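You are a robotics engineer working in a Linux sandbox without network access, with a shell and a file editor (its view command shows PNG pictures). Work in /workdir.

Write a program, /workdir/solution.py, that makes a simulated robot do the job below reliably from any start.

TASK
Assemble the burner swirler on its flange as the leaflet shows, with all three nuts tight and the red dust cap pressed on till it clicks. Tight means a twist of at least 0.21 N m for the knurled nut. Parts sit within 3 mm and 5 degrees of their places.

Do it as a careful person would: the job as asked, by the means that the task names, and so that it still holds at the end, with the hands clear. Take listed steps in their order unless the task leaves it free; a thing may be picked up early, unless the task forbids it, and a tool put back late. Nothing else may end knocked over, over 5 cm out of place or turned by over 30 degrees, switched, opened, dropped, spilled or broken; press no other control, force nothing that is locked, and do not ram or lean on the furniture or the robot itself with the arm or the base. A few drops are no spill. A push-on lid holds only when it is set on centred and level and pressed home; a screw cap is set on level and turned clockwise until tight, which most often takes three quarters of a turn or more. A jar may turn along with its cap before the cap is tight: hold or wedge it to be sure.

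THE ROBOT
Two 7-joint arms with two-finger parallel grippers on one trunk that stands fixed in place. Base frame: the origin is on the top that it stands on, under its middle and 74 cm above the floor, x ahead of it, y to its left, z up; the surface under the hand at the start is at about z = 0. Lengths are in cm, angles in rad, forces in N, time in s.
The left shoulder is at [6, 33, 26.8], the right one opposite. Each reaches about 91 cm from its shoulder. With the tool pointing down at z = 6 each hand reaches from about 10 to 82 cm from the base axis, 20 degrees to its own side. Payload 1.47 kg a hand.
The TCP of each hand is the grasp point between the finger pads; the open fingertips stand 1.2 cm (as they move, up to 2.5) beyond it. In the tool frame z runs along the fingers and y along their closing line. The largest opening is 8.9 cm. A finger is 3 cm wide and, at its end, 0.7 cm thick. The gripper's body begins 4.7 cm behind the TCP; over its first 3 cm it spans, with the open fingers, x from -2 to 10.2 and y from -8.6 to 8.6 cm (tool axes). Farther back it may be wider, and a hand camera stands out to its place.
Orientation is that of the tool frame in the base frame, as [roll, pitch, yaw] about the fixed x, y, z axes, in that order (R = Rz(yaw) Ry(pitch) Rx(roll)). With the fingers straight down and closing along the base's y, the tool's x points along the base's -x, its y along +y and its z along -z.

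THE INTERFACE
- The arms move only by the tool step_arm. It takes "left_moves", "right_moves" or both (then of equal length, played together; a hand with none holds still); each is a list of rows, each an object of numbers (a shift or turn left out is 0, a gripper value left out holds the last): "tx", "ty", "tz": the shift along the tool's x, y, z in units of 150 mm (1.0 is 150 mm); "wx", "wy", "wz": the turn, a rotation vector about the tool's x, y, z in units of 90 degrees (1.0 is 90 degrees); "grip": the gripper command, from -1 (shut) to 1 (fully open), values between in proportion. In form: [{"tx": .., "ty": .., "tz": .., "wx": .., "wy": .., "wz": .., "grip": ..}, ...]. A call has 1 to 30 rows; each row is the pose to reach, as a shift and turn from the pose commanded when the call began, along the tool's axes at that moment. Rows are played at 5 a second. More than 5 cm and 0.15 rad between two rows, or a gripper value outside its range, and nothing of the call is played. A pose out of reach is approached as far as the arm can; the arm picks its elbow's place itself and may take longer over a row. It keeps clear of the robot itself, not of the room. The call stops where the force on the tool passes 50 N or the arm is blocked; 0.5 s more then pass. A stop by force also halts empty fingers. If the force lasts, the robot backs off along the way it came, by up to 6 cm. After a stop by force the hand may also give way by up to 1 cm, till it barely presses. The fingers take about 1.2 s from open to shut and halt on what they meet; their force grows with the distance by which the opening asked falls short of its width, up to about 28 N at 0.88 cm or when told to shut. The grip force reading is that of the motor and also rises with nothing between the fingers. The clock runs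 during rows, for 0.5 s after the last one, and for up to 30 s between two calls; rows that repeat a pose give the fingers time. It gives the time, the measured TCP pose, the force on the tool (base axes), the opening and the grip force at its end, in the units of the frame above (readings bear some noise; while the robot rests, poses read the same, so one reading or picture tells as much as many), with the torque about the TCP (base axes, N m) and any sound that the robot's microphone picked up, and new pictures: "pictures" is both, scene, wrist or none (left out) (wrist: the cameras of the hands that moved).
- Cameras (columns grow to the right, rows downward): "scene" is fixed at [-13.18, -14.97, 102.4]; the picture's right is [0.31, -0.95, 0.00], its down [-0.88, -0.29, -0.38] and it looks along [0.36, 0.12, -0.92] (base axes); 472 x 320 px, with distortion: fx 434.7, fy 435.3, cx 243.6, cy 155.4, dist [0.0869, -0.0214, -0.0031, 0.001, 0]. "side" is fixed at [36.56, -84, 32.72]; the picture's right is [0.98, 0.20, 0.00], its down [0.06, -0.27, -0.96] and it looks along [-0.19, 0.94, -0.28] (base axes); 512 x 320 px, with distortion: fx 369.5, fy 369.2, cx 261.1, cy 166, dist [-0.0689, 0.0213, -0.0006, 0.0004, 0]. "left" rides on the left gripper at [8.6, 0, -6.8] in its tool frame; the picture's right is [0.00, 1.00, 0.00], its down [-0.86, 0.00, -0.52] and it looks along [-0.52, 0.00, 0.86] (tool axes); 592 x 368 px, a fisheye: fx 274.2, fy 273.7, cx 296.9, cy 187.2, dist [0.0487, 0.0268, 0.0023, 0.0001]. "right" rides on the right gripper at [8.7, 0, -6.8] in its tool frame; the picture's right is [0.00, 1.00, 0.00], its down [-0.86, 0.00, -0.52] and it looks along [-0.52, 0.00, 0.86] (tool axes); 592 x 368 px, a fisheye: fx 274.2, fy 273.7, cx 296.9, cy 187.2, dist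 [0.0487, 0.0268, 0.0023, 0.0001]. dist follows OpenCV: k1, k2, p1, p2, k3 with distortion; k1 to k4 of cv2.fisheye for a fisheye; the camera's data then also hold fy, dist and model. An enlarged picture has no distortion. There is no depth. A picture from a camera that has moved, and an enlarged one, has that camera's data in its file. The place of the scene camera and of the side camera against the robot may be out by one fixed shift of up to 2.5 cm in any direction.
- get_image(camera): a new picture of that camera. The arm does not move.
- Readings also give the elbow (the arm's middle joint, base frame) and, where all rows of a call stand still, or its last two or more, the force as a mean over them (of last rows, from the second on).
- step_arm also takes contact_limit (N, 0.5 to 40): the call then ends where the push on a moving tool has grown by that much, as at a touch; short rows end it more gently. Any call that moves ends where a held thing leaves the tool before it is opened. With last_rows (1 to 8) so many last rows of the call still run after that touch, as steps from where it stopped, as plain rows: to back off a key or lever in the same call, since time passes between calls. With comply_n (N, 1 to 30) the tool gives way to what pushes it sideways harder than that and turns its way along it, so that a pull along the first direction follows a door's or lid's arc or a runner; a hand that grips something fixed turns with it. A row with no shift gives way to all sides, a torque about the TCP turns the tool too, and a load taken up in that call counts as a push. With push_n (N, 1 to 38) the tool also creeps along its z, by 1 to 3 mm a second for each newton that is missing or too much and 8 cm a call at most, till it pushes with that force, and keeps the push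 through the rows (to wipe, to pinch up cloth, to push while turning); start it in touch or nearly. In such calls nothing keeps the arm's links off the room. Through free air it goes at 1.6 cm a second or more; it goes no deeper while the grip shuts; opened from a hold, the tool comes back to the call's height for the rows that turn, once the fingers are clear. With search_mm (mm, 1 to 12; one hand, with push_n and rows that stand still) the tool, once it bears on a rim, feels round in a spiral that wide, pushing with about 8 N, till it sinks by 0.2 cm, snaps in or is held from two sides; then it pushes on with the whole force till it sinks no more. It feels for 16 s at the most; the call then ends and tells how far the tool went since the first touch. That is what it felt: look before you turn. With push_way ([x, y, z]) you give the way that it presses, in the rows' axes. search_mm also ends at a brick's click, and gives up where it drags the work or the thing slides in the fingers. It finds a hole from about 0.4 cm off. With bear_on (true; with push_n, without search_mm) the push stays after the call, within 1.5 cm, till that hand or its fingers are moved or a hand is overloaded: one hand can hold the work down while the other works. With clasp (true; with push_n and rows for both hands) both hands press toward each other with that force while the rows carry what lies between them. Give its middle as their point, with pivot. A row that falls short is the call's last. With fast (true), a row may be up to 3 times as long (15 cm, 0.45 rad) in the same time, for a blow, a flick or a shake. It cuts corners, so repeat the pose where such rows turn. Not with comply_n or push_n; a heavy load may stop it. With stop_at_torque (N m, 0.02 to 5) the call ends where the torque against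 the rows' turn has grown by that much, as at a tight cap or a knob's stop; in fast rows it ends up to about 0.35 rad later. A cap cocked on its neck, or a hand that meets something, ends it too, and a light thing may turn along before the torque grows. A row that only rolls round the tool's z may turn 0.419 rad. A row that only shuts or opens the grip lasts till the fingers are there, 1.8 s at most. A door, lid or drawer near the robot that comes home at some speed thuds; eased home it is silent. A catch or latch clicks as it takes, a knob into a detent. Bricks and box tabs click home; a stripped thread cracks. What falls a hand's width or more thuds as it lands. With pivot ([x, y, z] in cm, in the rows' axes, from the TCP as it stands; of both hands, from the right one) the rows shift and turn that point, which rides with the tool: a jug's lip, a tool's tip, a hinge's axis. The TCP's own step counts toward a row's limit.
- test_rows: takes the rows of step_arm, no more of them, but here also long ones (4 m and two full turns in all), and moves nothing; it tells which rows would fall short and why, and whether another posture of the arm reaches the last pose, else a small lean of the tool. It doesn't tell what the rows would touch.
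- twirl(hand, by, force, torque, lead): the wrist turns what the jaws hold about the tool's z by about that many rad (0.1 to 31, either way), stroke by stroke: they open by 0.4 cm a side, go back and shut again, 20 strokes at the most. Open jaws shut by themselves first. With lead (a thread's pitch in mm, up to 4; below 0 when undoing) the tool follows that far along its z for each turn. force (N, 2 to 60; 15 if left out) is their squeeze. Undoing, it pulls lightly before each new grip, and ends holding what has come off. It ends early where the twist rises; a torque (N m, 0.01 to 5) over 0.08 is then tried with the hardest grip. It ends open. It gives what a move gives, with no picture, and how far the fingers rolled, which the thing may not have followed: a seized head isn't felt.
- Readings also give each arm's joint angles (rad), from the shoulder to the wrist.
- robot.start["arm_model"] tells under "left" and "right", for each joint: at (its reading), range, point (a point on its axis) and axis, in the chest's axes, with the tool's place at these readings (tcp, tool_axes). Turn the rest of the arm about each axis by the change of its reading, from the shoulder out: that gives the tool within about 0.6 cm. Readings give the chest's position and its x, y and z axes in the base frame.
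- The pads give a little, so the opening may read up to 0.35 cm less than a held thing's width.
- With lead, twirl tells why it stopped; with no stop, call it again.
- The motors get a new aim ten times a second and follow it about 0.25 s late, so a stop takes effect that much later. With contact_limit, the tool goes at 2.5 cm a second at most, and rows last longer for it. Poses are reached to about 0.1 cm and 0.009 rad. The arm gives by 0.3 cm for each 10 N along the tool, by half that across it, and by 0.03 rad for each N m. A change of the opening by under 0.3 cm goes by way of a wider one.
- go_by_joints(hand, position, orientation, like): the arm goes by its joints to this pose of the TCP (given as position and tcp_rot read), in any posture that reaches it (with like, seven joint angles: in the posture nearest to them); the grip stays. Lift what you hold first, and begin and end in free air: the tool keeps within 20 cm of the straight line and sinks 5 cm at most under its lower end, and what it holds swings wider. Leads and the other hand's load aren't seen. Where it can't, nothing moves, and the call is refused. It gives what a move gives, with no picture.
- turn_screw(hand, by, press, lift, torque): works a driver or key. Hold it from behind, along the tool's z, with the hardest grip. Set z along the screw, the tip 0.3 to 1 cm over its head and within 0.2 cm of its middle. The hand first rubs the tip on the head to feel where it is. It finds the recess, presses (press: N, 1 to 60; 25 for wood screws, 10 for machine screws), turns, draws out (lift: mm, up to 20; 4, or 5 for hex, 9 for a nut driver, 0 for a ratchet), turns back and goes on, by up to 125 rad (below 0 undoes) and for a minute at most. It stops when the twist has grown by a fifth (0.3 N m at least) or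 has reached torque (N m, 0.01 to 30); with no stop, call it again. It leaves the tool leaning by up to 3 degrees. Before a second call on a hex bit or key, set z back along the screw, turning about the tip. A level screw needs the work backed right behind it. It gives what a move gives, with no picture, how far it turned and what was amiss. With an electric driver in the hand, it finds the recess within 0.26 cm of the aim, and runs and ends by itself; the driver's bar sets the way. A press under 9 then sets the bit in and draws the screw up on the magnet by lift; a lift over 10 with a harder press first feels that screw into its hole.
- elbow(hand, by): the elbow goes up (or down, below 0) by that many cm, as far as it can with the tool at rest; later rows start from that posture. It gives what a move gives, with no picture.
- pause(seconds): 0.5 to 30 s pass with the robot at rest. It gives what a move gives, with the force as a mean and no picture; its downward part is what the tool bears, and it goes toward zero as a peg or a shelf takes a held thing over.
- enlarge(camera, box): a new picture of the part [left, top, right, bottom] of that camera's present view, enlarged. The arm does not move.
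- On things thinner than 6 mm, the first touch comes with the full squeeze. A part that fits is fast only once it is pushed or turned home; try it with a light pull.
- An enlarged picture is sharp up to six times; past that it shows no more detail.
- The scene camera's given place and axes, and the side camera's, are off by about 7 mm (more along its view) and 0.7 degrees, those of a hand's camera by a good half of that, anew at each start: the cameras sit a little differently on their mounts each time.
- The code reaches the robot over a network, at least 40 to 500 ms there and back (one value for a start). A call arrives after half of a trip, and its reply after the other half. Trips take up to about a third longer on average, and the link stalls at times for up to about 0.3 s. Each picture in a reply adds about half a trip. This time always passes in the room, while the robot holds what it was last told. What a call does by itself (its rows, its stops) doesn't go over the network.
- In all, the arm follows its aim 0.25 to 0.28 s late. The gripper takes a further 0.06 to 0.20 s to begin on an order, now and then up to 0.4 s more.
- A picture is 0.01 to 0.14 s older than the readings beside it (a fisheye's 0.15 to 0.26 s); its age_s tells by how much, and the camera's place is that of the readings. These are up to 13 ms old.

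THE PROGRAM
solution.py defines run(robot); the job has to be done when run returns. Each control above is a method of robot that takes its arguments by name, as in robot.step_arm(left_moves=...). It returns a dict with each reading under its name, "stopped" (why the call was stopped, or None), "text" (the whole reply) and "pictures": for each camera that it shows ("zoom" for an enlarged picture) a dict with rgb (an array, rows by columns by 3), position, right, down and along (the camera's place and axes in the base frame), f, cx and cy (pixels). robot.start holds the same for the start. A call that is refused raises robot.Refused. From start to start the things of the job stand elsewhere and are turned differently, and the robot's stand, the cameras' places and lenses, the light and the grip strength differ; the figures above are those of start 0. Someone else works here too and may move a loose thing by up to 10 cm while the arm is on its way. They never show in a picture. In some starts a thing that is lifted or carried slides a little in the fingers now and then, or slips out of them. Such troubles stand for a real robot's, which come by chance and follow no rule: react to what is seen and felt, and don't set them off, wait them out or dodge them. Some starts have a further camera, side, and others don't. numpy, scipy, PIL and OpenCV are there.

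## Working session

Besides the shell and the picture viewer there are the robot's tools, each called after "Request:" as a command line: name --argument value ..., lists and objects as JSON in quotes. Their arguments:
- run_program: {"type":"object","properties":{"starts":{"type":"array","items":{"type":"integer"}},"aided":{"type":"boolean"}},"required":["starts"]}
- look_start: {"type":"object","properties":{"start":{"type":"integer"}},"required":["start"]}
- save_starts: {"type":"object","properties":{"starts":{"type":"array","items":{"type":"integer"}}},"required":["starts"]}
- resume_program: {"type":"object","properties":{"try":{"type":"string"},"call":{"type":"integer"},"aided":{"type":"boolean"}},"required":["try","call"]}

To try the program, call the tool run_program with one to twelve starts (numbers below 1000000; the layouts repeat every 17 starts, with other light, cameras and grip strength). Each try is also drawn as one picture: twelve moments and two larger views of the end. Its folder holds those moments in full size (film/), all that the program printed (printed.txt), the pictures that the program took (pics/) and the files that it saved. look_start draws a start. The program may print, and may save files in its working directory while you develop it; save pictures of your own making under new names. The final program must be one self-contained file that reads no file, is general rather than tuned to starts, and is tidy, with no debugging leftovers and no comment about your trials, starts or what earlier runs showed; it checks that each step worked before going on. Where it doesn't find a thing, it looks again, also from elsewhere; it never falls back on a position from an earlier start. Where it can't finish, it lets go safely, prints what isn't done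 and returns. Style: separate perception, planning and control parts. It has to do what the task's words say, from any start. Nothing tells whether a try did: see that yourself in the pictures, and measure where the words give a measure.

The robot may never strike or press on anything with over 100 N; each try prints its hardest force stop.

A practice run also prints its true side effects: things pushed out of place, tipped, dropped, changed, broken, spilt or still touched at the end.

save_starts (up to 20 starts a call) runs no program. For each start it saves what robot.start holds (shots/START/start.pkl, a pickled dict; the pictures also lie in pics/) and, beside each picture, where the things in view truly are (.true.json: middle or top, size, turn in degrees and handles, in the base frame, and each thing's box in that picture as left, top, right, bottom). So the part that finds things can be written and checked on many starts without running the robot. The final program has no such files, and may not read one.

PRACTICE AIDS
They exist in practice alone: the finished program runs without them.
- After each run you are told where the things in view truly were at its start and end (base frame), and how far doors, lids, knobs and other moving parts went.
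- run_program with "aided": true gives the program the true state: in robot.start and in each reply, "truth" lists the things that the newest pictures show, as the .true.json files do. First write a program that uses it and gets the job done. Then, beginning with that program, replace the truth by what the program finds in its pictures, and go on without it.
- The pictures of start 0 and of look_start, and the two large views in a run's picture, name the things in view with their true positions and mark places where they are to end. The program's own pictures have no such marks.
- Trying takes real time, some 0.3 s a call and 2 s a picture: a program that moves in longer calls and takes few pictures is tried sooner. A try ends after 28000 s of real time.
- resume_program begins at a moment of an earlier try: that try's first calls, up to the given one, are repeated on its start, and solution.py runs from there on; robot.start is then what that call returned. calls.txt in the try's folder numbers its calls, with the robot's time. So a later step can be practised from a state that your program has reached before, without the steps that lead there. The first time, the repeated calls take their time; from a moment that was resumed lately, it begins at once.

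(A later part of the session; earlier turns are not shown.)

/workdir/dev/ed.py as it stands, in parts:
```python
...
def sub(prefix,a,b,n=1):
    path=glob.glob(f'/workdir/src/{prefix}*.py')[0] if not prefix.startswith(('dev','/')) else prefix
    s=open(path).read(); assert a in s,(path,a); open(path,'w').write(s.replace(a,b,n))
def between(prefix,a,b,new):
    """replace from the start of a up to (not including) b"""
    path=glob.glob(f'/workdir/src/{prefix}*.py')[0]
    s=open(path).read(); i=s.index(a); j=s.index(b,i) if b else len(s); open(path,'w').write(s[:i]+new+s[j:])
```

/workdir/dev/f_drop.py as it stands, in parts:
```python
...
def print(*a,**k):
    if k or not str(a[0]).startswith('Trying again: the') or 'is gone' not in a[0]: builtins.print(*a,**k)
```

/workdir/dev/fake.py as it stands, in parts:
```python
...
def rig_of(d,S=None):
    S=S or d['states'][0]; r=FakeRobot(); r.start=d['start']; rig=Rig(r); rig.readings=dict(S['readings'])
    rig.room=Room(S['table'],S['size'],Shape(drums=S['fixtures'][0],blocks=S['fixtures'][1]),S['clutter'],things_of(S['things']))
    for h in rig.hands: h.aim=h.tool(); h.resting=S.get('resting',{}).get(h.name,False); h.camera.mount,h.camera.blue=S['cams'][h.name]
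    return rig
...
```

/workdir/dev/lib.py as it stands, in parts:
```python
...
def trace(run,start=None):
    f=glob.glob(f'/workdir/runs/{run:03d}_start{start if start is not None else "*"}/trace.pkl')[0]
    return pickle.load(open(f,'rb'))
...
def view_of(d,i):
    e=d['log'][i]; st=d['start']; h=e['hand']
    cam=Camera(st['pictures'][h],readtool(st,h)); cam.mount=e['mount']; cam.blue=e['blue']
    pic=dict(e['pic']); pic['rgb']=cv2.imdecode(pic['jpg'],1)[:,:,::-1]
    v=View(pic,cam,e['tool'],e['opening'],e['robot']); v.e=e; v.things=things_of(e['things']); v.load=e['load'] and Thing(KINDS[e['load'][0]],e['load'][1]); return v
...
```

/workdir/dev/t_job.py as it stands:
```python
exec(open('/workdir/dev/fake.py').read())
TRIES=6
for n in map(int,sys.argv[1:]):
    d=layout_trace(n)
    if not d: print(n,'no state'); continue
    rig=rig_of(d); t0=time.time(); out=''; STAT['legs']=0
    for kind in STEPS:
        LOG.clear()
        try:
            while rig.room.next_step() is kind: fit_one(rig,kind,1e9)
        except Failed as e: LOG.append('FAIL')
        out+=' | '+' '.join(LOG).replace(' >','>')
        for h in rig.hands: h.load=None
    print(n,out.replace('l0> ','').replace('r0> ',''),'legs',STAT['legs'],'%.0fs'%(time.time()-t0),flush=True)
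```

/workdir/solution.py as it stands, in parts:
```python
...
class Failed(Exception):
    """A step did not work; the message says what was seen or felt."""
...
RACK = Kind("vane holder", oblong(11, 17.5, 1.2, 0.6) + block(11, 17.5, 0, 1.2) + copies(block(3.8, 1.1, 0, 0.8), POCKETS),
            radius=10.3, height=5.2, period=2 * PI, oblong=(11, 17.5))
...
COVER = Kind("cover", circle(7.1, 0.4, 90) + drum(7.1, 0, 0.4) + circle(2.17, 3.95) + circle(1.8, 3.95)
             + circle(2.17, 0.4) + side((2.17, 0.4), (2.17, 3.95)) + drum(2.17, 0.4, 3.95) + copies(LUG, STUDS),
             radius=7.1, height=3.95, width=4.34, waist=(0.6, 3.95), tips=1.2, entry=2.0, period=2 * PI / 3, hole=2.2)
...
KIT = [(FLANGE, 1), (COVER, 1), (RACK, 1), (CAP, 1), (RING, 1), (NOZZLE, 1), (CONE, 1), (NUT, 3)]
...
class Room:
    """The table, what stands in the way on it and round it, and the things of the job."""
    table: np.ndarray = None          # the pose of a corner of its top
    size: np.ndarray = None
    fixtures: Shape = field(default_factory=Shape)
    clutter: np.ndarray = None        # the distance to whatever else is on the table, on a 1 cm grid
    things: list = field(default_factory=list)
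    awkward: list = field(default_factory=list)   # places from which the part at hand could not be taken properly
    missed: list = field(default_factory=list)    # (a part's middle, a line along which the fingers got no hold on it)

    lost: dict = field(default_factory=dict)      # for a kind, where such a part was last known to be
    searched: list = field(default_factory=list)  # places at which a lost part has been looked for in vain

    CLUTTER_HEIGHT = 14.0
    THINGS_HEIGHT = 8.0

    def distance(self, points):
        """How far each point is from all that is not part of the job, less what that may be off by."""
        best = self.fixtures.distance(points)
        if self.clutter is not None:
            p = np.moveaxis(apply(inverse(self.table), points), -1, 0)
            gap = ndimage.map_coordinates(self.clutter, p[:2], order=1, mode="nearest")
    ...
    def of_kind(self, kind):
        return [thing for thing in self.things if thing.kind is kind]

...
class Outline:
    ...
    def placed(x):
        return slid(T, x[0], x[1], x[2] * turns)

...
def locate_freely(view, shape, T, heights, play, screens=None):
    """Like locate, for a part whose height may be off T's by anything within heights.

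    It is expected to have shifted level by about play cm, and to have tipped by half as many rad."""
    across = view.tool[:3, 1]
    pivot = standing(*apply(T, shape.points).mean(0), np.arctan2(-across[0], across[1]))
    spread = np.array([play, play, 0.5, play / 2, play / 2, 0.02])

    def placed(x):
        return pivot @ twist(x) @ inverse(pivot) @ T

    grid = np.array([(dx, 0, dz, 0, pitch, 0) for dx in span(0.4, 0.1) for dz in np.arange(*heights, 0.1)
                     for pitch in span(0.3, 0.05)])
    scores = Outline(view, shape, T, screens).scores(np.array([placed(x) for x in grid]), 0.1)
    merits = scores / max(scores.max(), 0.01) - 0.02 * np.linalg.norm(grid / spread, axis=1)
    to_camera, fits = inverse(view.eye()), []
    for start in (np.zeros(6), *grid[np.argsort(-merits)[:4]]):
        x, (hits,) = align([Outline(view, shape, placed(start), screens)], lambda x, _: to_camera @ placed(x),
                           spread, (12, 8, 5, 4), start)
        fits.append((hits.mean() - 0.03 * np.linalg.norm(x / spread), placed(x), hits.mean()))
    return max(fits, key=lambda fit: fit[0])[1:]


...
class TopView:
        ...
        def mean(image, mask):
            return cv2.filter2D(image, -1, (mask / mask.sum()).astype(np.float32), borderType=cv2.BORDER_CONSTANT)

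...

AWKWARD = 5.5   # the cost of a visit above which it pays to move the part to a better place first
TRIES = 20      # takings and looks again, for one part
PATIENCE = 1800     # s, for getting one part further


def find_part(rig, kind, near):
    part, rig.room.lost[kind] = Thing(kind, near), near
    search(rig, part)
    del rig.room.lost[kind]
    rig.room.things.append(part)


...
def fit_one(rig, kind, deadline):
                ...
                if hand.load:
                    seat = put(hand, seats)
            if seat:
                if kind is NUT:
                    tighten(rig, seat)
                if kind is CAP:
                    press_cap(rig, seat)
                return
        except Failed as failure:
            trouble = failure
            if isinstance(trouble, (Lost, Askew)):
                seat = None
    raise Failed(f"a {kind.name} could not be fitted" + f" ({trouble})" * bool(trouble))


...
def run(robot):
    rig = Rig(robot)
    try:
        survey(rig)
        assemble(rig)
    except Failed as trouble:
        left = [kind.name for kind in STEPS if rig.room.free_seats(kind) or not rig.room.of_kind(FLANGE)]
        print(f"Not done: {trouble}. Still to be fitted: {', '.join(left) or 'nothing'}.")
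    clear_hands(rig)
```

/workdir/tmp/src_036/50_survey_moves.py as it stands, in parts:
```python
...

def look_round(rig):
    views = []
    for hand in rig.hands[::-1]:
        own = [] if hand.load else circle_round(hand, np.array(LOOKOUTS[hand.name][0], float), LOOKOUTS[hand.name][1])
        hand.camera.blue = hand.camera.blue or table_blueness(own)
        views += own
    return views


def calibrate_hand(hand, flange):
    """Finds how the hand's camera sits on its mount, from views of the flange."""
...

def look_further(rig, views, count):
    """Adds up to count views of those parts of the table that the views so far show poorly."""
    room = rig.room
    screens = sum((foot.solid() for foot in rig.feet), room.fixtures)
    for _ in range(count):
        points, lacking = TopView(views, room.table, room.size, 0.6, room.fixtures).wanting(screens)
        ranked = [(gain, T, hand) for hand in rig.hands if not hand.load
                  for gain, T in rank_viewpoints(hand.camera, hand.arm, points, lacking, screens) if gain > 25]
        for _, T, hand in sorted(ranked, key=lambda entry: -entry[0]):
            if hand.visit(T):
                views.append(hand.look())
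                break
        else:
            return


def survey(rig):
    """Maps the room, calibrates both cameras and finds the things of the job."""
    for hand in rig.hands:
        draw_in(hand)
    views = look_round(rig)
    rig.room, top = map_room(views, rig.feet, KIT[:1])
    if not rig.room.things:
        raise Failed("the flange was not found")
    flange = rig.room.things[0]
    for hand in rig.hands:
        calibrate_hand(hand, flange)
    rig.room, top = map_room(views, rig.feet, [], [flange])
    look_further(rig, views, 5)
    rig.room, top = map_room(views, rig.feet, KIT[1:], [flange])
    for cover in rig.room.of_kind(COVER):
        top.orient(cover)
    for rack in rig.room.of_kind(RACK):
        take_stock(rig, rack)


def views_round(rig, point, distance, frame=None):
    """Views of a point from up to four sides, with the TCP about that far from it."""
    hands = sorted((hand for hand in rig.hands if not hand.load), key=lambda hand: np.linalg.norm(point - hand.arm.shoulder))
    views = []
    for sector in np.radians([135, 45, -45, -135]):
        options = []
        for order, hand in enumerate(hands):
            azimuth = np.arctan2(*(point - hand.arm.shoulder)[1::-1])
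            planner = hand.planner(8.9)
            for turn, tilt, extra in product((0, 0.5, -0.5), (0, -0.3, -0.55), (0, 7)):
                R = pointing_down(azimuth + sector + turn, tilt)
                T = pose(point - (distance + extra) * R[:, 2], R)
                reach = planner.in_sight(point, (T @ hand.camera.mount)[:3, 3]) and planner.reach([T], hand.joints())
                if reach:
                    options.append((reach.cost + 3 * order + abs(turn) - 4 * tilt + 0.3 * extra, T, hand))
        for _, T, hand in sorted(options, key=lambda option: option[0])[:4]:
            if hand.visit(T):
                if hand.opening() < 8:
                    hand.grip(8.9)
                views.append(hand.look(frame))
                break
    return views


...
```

View /workdir/tmp/a.png

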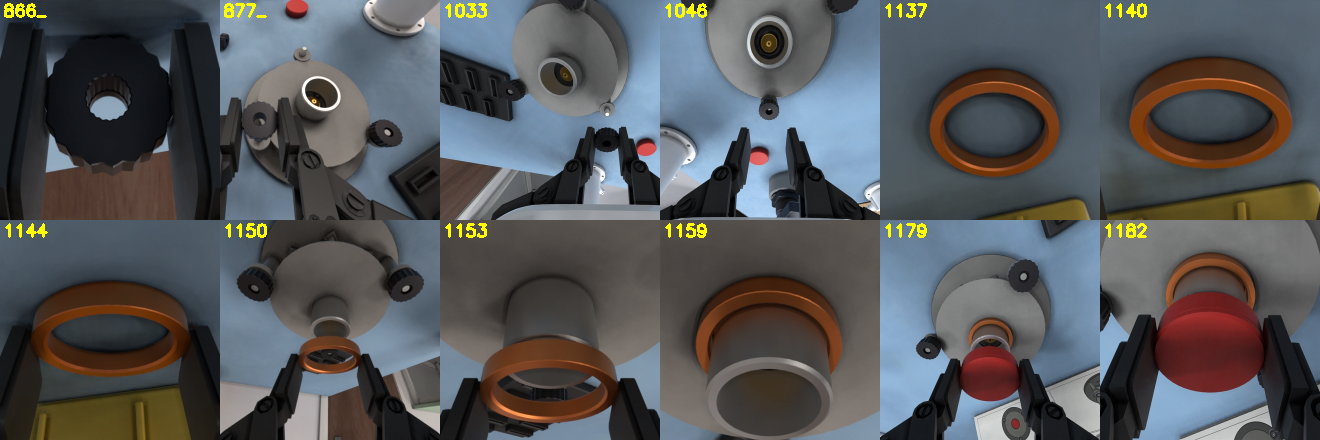

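```bash
cd /workdir; sed -n 1,190p src/25_survey.py
```

```text
# ======================================================================
# Perception, from above: the table, what stands in the way, and where the parts are
# ======================================================================

ENOUGH_DETAIL = 5.0     # pixels per cm


def blueness(rgb):
    return (rgb[..., 2] - rgb[..., 0]) / (rgb[..., 2] + rgb[..., 0] + 20)


def table_blueness(views):
    """The table's top is the bluest large area in a camera's pictures."""
    bins = np.arange(-0.3, 0.6, 0.005)
    counts = np.histogram([blueness(view.rgb) for view in views], bins)[0]
    shares = ndimage.gaussian_filter1d(counts / counts.sum(), 2)
    return bins[np.nonzero((shares == ndimage.maximum_filter1d(shares, 7)) & (shares > 0.01))[0][-1]]


def local_mean(values, mask, blur):
    small = np.dstack([values * mask[..., None], mask])
    small = cv2.resize(small, None, fx=0.25, fy=0.25, interpolation=cv2.INTER_AREA)
    small = cv2.GaussianBlur(small, (0, 0), blur / 4) + 0.01 * cv2.GaussianBlur(small, (0, 0), blur) + 1e-6
    return cv2.resize(small[..., :-1] / small[..., -1:], mask.shape[::-1])


def colour_masks(view):
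    """Where a wide picture shows bare table and each colour of the parts, judged against the table nearby."""
    rgb = cv2.GaussianBlur(view.rgb, (0, 0), 0.7) + 2
    bare = np.abs(blueness(rgb) - view.camera.blue) < 0.06
    for blur in (40, 16):
        relative = rgb / local_mean(rgb, bare.astype(np.float32), blur)
        light = relative.mean(2)
        bare &= light > 0.68
    warmth = np.log(relative[..., 0] / relative[..., 2]) - 0.36     # 0 for grey
    yellow = np.log(relative[..., 1] / relative[..., 2]) - 0.16
    warm, plain = warmth > 0.25, ~bare & (warmth < 0.25) & (warmth > -0.28)
    pale = np.clip((light - 0.4) / 0.25, 0, 1)
    return {"bare": bare, "red": warm & (yellow < 0.15 * warmth), "brass": warm & (yellow > 0.53 * warmth),
            "copper": warm & (yellow > 0.12 * warmth) & (yellow < 0.58 * warmth),
            "grey": plain * pale, "black": plain * np.clip((0.8 - light) / 0.25, 0, 1)}


def unscreened(view):
    """Where the picture does not show the robot itself."""
    mask = np.ones(view.rgb.shape[:2], np.uint8)
    middles = apply(inverse(view.eye()), view.robot[:, :3])
    for middle, pixel, radius in zip(middles, view.lens.project(middles), view.robot[:, 3]):
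        distance = np.linalg.norm(middle)
        if middle[2] > 0.25 * distance and distance > radius + 2:
            size = view.lens.focal[0] * np.arcsin(min(1.0, (radius + 8 / distance) / distance))
            cv2.circle(mask, tuple(pixel.astype(int)), int(size), 0, -1)
    return mask > 0


def detail_at(points, eye, lens, screens):
    """How many pixels come to a cm of the table at each point; 0 where it is hidden or seen too flatly."""
    ray = eye - points
    distance = np.linalg.norm(ray, axis=-1)
    steep = np.maximum(ray[..., 2] / distance, 0)
    hidden = screens.hides(points.reshape(-1, 3), eye).reshape(steep.shape)
    return lens.focal[0] * np.sqrt(steep) / distance * (steep > 0.42) * ~hidden


class TopView:
    """A level area as some wide views show it together. T is the pose of its corner."""

    def __init__(self, views, T, size, cell, screens=None):
        self.views, self.T, self.cell, self.screens = views, T, cell, screens or Shape()
        self.shape = tuple(4 * int(np.ceil(length / cell / 4)) for length in size)
        self.cells = self.place(np.moveaxis(np.indices(self.shape), 0, -1))
        self.masks = [{"free": unscreened(view), **colour_masks(view)} for view in views]
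        bare, self.details = self.layers("bare", 0.0)
        self.detail = self.details.max(0)
        self.bare = (bare * (self.details > 0.4 * self.detail)).max(0)

    def place(self, index, z=0.0):
        index = np.asarray(index, float)
        return apply(self.T, np.concatenate([self.cell * index, np.full(index.shape[:-1] + (1,), z)], -1))

    def layers(self, colour, z):
        """Each view's mask of a colour laid on the level z, and that view's detail there."""
        coarse = self.place(4 * np.moveaxis(np.indices(np.array(self.shape) // 4), 0, -1) + 1.5, z)
        layers = []
        for view, masks in zip(self.views, self.masks):
            detail = detail_at(coarse, view.eye()[:3, 3], view.lens, self.screens)
            fine = cv2.resize(np.dstack([view.pixels(coarse), detail]).astype(np.float32), self.shape[::-1])
            image = np.dstack([masks[colour], masks["free"]]).astype(np.float32)
            laid = cv2.remap(image, fine[..., :2].copy(), None, cv2.INTER_LINEAR)
            layers.append((laid[..., 0], fine[..., 2] * (laid[..., 1] > 0.99)))
        return np.moveaxis(np.array(layers), 1, 0)

    def table(self):
        """The pose of a corner of the table's top, and its size."""
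        bare = cv2.morphologyEx((self.bare > 0.5).astype(np.uint8), cv2.MORPH_OPEN, np.ones((5, 5)))
        _, labels, stats, _ = cv2.connectedComponentsWithStats(bare)
        cells = self.cells[labels == 1 + stats[1:, cv2.CC_STAT_AREA].argmax()]
        middle, size, degrees = cv2.minAreaRect(cells[:, :2].astype(np.float32))
        return standing(*middle, 0, np.radians(degrees)) @ standing(-size[0] / 2, -size[1] / 2), np.array(size)

    def match(self, kind):
        """At each cell: how well a kind's footprint is covered, has its colour and is ringed by bare table; at which yaw."""
        def mean(image, mask):
            return cv2.filter2D(image, -1, (mask / mask.sum()).astype(np.float32), borderType=cv2.BORDER_CONSTANT)

        steps = span(kind.radius + 2, self.cell)
        points = np.stack(np.meshgrid(steps, steps, [0.0], indexing="ij"), -1)[:, :, 0]
        best, best_yaw = np.zeros(self.shape, np.float32), np.zeros(self.shape)
        for yaw in np.arange(0, PI, 0.7 / kind.radius) if kind.oblong else [0.0]:
            gap = kind.footprint(points @ about(2, yaw))
            covered, ringed = mean(1 - self.bare, gap < 0), mean(self.bare, (gap > 0.6) & (gap < 1.4))
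            score = covered ** 4 * ringed
            if kind.colour:
                shares, details = self.layers(kind.colour, 0.55 * kind.height)
                share = (shares * details ** 4).sum(0) / ((details ** 4).sum(0) + 1e-6)
                score = mean(share, gap < 0) ** 2 * np.minimum(2.5 * covered, 1) * np.clip(2.5 * ringed - 1.3, 0, 1)
            best_yaw[score > best] = yaw
            best = np.maximum(best, score)
        return best, best_yaw

    def find(self, kind, count, known=()):
        """Up to count things of a kind, other than those known. Small ones are not sought at large, unknown ones."""
        score, yaw = self.match(kind)
        if kind.colour:
            score[self.clutter(known) < kind.radius + 2.5] = 0
        found = []
        while len(found) < count:
            for thing in [*known, *found]:
                score[thing.kind.footprint(apply(inverse(thing.T), self.cells)) < 0.5 * min(kind.radius, 3)] = 0
                score[np.linalg.norm(self.cells - thing.T[:3, 3], axis=-1) < thing.kind.hole + 1] = 0
                if thing.kind is COVER and thing in known:
                    score[thing.solid().distance(self.cells) < 0.5] = 0
            index = np.unravel_index(score.argmax(), self.shape)
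            if score[index] < (0.15 if kind.colour else 0.35):
                break
            found.append(Thing(kind, standing(*self.place(index), yaw_of(self.T) + yaw[index])))
        return found

    def best_view(self, thing):
        near = np.linalg.norm(self.cells - thing.T[:3, 3], axis=-1) < thing.kind.radius
        return self.views[self.details[:, near].mean(1).argmax()]

    def orient(self, thing):
        """Finds how a thing that is not round is turned; of turns that look alike, the least is taken."""
        thing.T = locate(self.best_view(thing), thing.shape(), thing.T, 1.2, thing.kind.period / 2)[0]

    def wanting(self, screens):
        """Points of the table, 3 cm apart, that no view shows well enough, and how much detail they lack."""
        step = int(3 / self.cell)
        points, detail = self.cells[::step, ::step], self.detail[::step, ::step]
        wanted = (detail < ENOUGH_DETAIL) & (screens.distance(points) > 1.5)
        return points[wanted], ENOUGH_DETAIL - detail[wanted]

    def clutter(self, known):
        """At each cell, the distance to the large covered areas that the known things do not account for."""
        covered = (self.bare < 0.5) & (self.detail > 0)
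        for thing in known:
            covered &= thing.kind.footprint(apply(inverse(thing.T), self.cells)) > 1.5
        square = np.ones((int(7 / self.cell) | 1,) * 2)
        covered = cv2.morphologyEx(covered.astype(np.uint8), cv2.MORPH_OPEN, square)
        return np.minimum(cv2.distanceTransform(1 - covered, cv2.DIST_L2, 5), 99 / self.cell) * self.cell


def surroundings(table, size):
    """Walls along the table's edges ahead of the robot and to its left; something low some way beyond the others."""
    solids, middle = Shape(), table @ standing(*size / 2)
    for quarter in range(4):
        edge = middle @ standing(0, 0, 0, quarter * PI / 2) @ standing(size[quarter % 2] / 2, 0)
        away, height = (0, 200) if abs(wrap(yaw_of(edge) - PI / 5)) < PI / 2 else (12, 15)
        solids += block(100, 400, -50, height).at(edge @ standing(50 + away, 0))
    return solids


def map_room(views, feet, wanted, known=()):
    """The room as wide views show it, with up to so many more things of each wanted kind; and its top view.

    feet: where the robot itself stands on the table."""
    table, size = TopView(views, standing(-45, -85), (160, 200), 0.6).table()
    leaflets = TopView(views, table, size, 0.6).find(LEAFLET, 1)
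    for leaflet in leaflets:
        leaflet.T = leaflet.T @ standing(0, 0, 0, PI * (leaflet.T[:2, 0] @ leaflet.T[:2, 3] < 0))
    screens = sum((leaflet.solid() for leaflet in leaflets), Shape())
    top = TopView(views, table, size, 0.3, screens)
    things = list(known)
    for kind, count in wanted:
        things += top.find(kind, count, things + leaflets + feet)
    clutter = ndimage.zoom(top.clutter(things + leaflets + feet), top.cell, order=1)
    return Room(table, size, surroundings(table, size) + screens, clutter, things), top
```

```bash
cd /workdir; export OMP_NUM_THREADS=1; python3 - <<'E'
import sys; sys.path.insert(0,'dev')
from ed import *
between('50','def survey(rig):','    for cover in rig.room.of_kind(COVER):','''def map_closely(rig, views, wanted, known=()):
    look_further(rig, views, 5)
    return map_room(views, rig.feet, wanted, known)


def survey(rig):
    """Maps the room, calibrates both cameras and finds the things of the job.

    Large things that do not show are looked for again at once, small ones when they are needed."""
    for hand in rig.hands:
        draw_in(hand)
    views = look_round(rig)
    rig.room, top = map_room(views, rig.feet, KIT[:1])
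    if not rig.room.things:
        rig.room, top = map_closely(rig, views, KIT[:1])
    if not rig.room.things:
        raise Failed("the flange was not found")
    flange = rig.room.things[0]
    for hand in rig.hands:
        calibrate_hand(hand, flange)
    rig.room, top = map_room(views, rig.feet, [], [flange])
    rig.room, top = map_closely(rig, views, KIT[1:], [flange])
    if not (rig.room.of_kind(COVER) and rig.room.of_kind(RACK)):
        rig.room, top = map_closely(rig, look_round(rig), KIT[1:], [flange])
''')
between('10','''    table: np.ndarray = None          # the pose of a corner''','''    CLUTTER_HEIGHT''','''    table: np.ndarray = None                        # the pose of a corner of its top
    size: np.ndarray = None
    fixtures: Shape = field(default_factory=Shape)
    clutter: np.ndarray = None                      # the distance to whatever else is on the table, on a 1 cm grid
    things: list = field(default_factory=list)
    awkward: list = field(default_factory=list)     # places from which the part at hand could not be taken properly
    missed: list = field(default_factory=list)      # (a part's middle, a line along which the fingers got no hold on it)
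    lost: dict = field(default_factory=dict)        # for a kind, where such a part was last known to be
    searched: list = field(default_factory=list)    # places at which a lost part has been looked for in vain

''')
between('70','AWKWARD = 5.5','''

def find_part''','''AWKWARD = 5.5       # the cost of a visit above which it pays to move the part to a better place first
TRIES = 20          # takings and looks again, for one part
PATIENCE = 1800     # s, for getting one part further
TROUBLES = (Failed, ValueError, cv2.error)      # the last two come from a picture or a plan with nothing to work on
''')
sub('70','except Failed as failure:','except TROUBLES as failure:')
sub('70','except Failed as trouble:','except TROUBLES as trouble:')
sub('20','''        fits.append((hits.mean() - 0.03 * np.linalg.norm(x / spread), placed(x), hits.mean()))
''','''        share = hits.sum() / max(len(hits), 1)
        fits.append((share - 0.03 * np.linalg.norm(x / spread), placed(x), share))
''')
E
python3 dev/build.py; diff tmp/solution_036.py solution.py | grep -c '^[<>]'; python3 -c "import solution"; cat > tmp/p3.py <<'E'
exec(open('/workdir/dev/fake.py').read())
d=trace(35,93); rig=rig_of(d); V=[view_of(d,i) for i,e in enumerate(d['log']) if 'survey' in e['by'] and ('look_round' in e['by'] or 'look_further' in e['by'])]
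calls=[]
draw_in=lambda h:None; look_round=lambda rig:(calls.append('round'),V[:8])[1]; calibrate_hand=lambda h,f:None; take_stock=lambda rig,r:calls.append('stock')
def look_further(rig,views,n): calls.append('further'); views+=V[8:]
real=map_room
for fail in ((),(0,),(2,)):
    n=[0]; calls.clear()
    def map_room(views,feet,wanted,known=()):
        n[0]+=1; return real(views,feet,[] if n[0]-1 in fail else wanted,known)
    survey_=[f for f in [globals()['survey']]][0]
    src=open('/workdir/src/50_survey_moves.py').read(); exec(src[src.index('def survey('):src.index('def views_round')]); survey(rig); print(fail,calls,len(rig.room.things))
E
timeout 200 python3 tmp/p3.py 2>&1 | tail -5; timeout 60 python3 dev/t_job.py 15 | cut -c1-150
```

```text
41
                                               ~~~~~~~~~~~~^^^^^^
  File "/workdir/src/25_survey.py", line 32, in colour_masks
    bare = np.abs(blueness(rgb) - view.camera.blue) < 0.06
                  ~~~~~~~~~~~~~~^~~~~~~~~~~~~~~~~~
TypeError: unsupported operand type(s) for -: 'float' and 'NoneType'
15  | | l0c3> | | pinch[1,1,1,1,1,1,1,1,1] | tl1.6 tr1.6 r0c3> tr1.6 | | p legs 58 12s
```

```bash
cd /workdir && diff solution.py tmp/solution_036.py; wc -l solution.py; python3 -c "import solution; print('ok')"
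```

```text
390c390
<     table: np.ndarray = None                        # the pose of a corner of its top
---
>     table: np.ndarray = None          # the pose of a corner of its top
393c393
<     clutter: np.ndarray = None                      # the distance to whatever else is on the table, on a 1 cm grid
---
>     clutter: np.ndarray = None        # the distance to whatever else is on the table, on a 1 cm grid
395,398c395,399
<     awkward: list = field(default_factory=list)     # places from which the part at hand could not be taken properly
<     missed: list = field(default_factory=list)      # (a part's middle, a line along which the fingers got no hold on it)
<     lost: dict = field(default_factory=dict)        # for a kind, where such a part was last known to be
<     searched: list = field(default_factory=list)    # places at which a lost part has been looked for in vain
---
>     awkward: list = field(default_factory=list)   # places from which the part at hand could not be taken properly
>     missed: list = field(default_factory=list)    # (a part's middle, a line along which the fingers got no hold on it)
> 
>     lost: dict = field(default_factory=dict)      # for a kind, where such a part was last known to be
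>     searched: list = field(default_factory=list)  # places at which a lost part has been looked for in vain
814,815c815
<         share = hits.sum() / max(len(hits), 1)
<         fits.append((share - 0.03 * np.linalg.norm(x / spread), placed(x), share))
---
>         fits.append((hits.mean() - 0.03 * np.linalg.norm(x / spread), placed(x), hits.mean()))
2013,2017d2012
< def map_closely(rig, views, wanted, known=()):
<     look_further(rig, views, 5)
<     return map_room(views, rig.feet, wanted, known)
< 
< 
2019,2021c2014
<     """Maps the room, calibrates both cameras and finds the things of the job.
< 
<     Large things that do not show are looked for again at once, small ones when they are needed."""
---
>     """Maps the room, calibrates both cameras and finds the things of the job."""
2027,2028d2019
<         rig.room, top = map_closely(rig, views, KIT[:1])
<     if not rig.room.things:
2034,2036c2025,2026
<     rig.room, top = map_closely(rig, views, KIT[1:], [flange])
<     if not (rig.room.of_kind(COVER) and rig.room.of_kind(RACK)):
<         rig.room, top = map_closely(rig, look_round(rig), KIT[1:], [flange])
---
>     look_further(rig, views, 5)
>     rig.room, top = map_room(views, rig.feet, KIT[1:], [flange])
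2411,2412c2401,2402
< AWKWARD = 5.5       # the cost of a visit above which it pays to move the part to a better place first
< TRIES = 20          # takings and looks again, for one part
---
> AWKWARD = 5.5   # the cost of a visit above which it pays to move the part to a better place first
> TRIES = 20      # takings and looks again, for one part
2414d2403
< TROUBLES = (Failed, ValueError, cv2.error)      # the last two come from a picture or a plan with nothing to work on
2531c2520
<         except TROUBLES as failure:
---
>         except Failed as failure:
2564c2553
<     except TROUBLES as trouble:
---
>     except Failed as trouble:
2567 solution.py
ok
```

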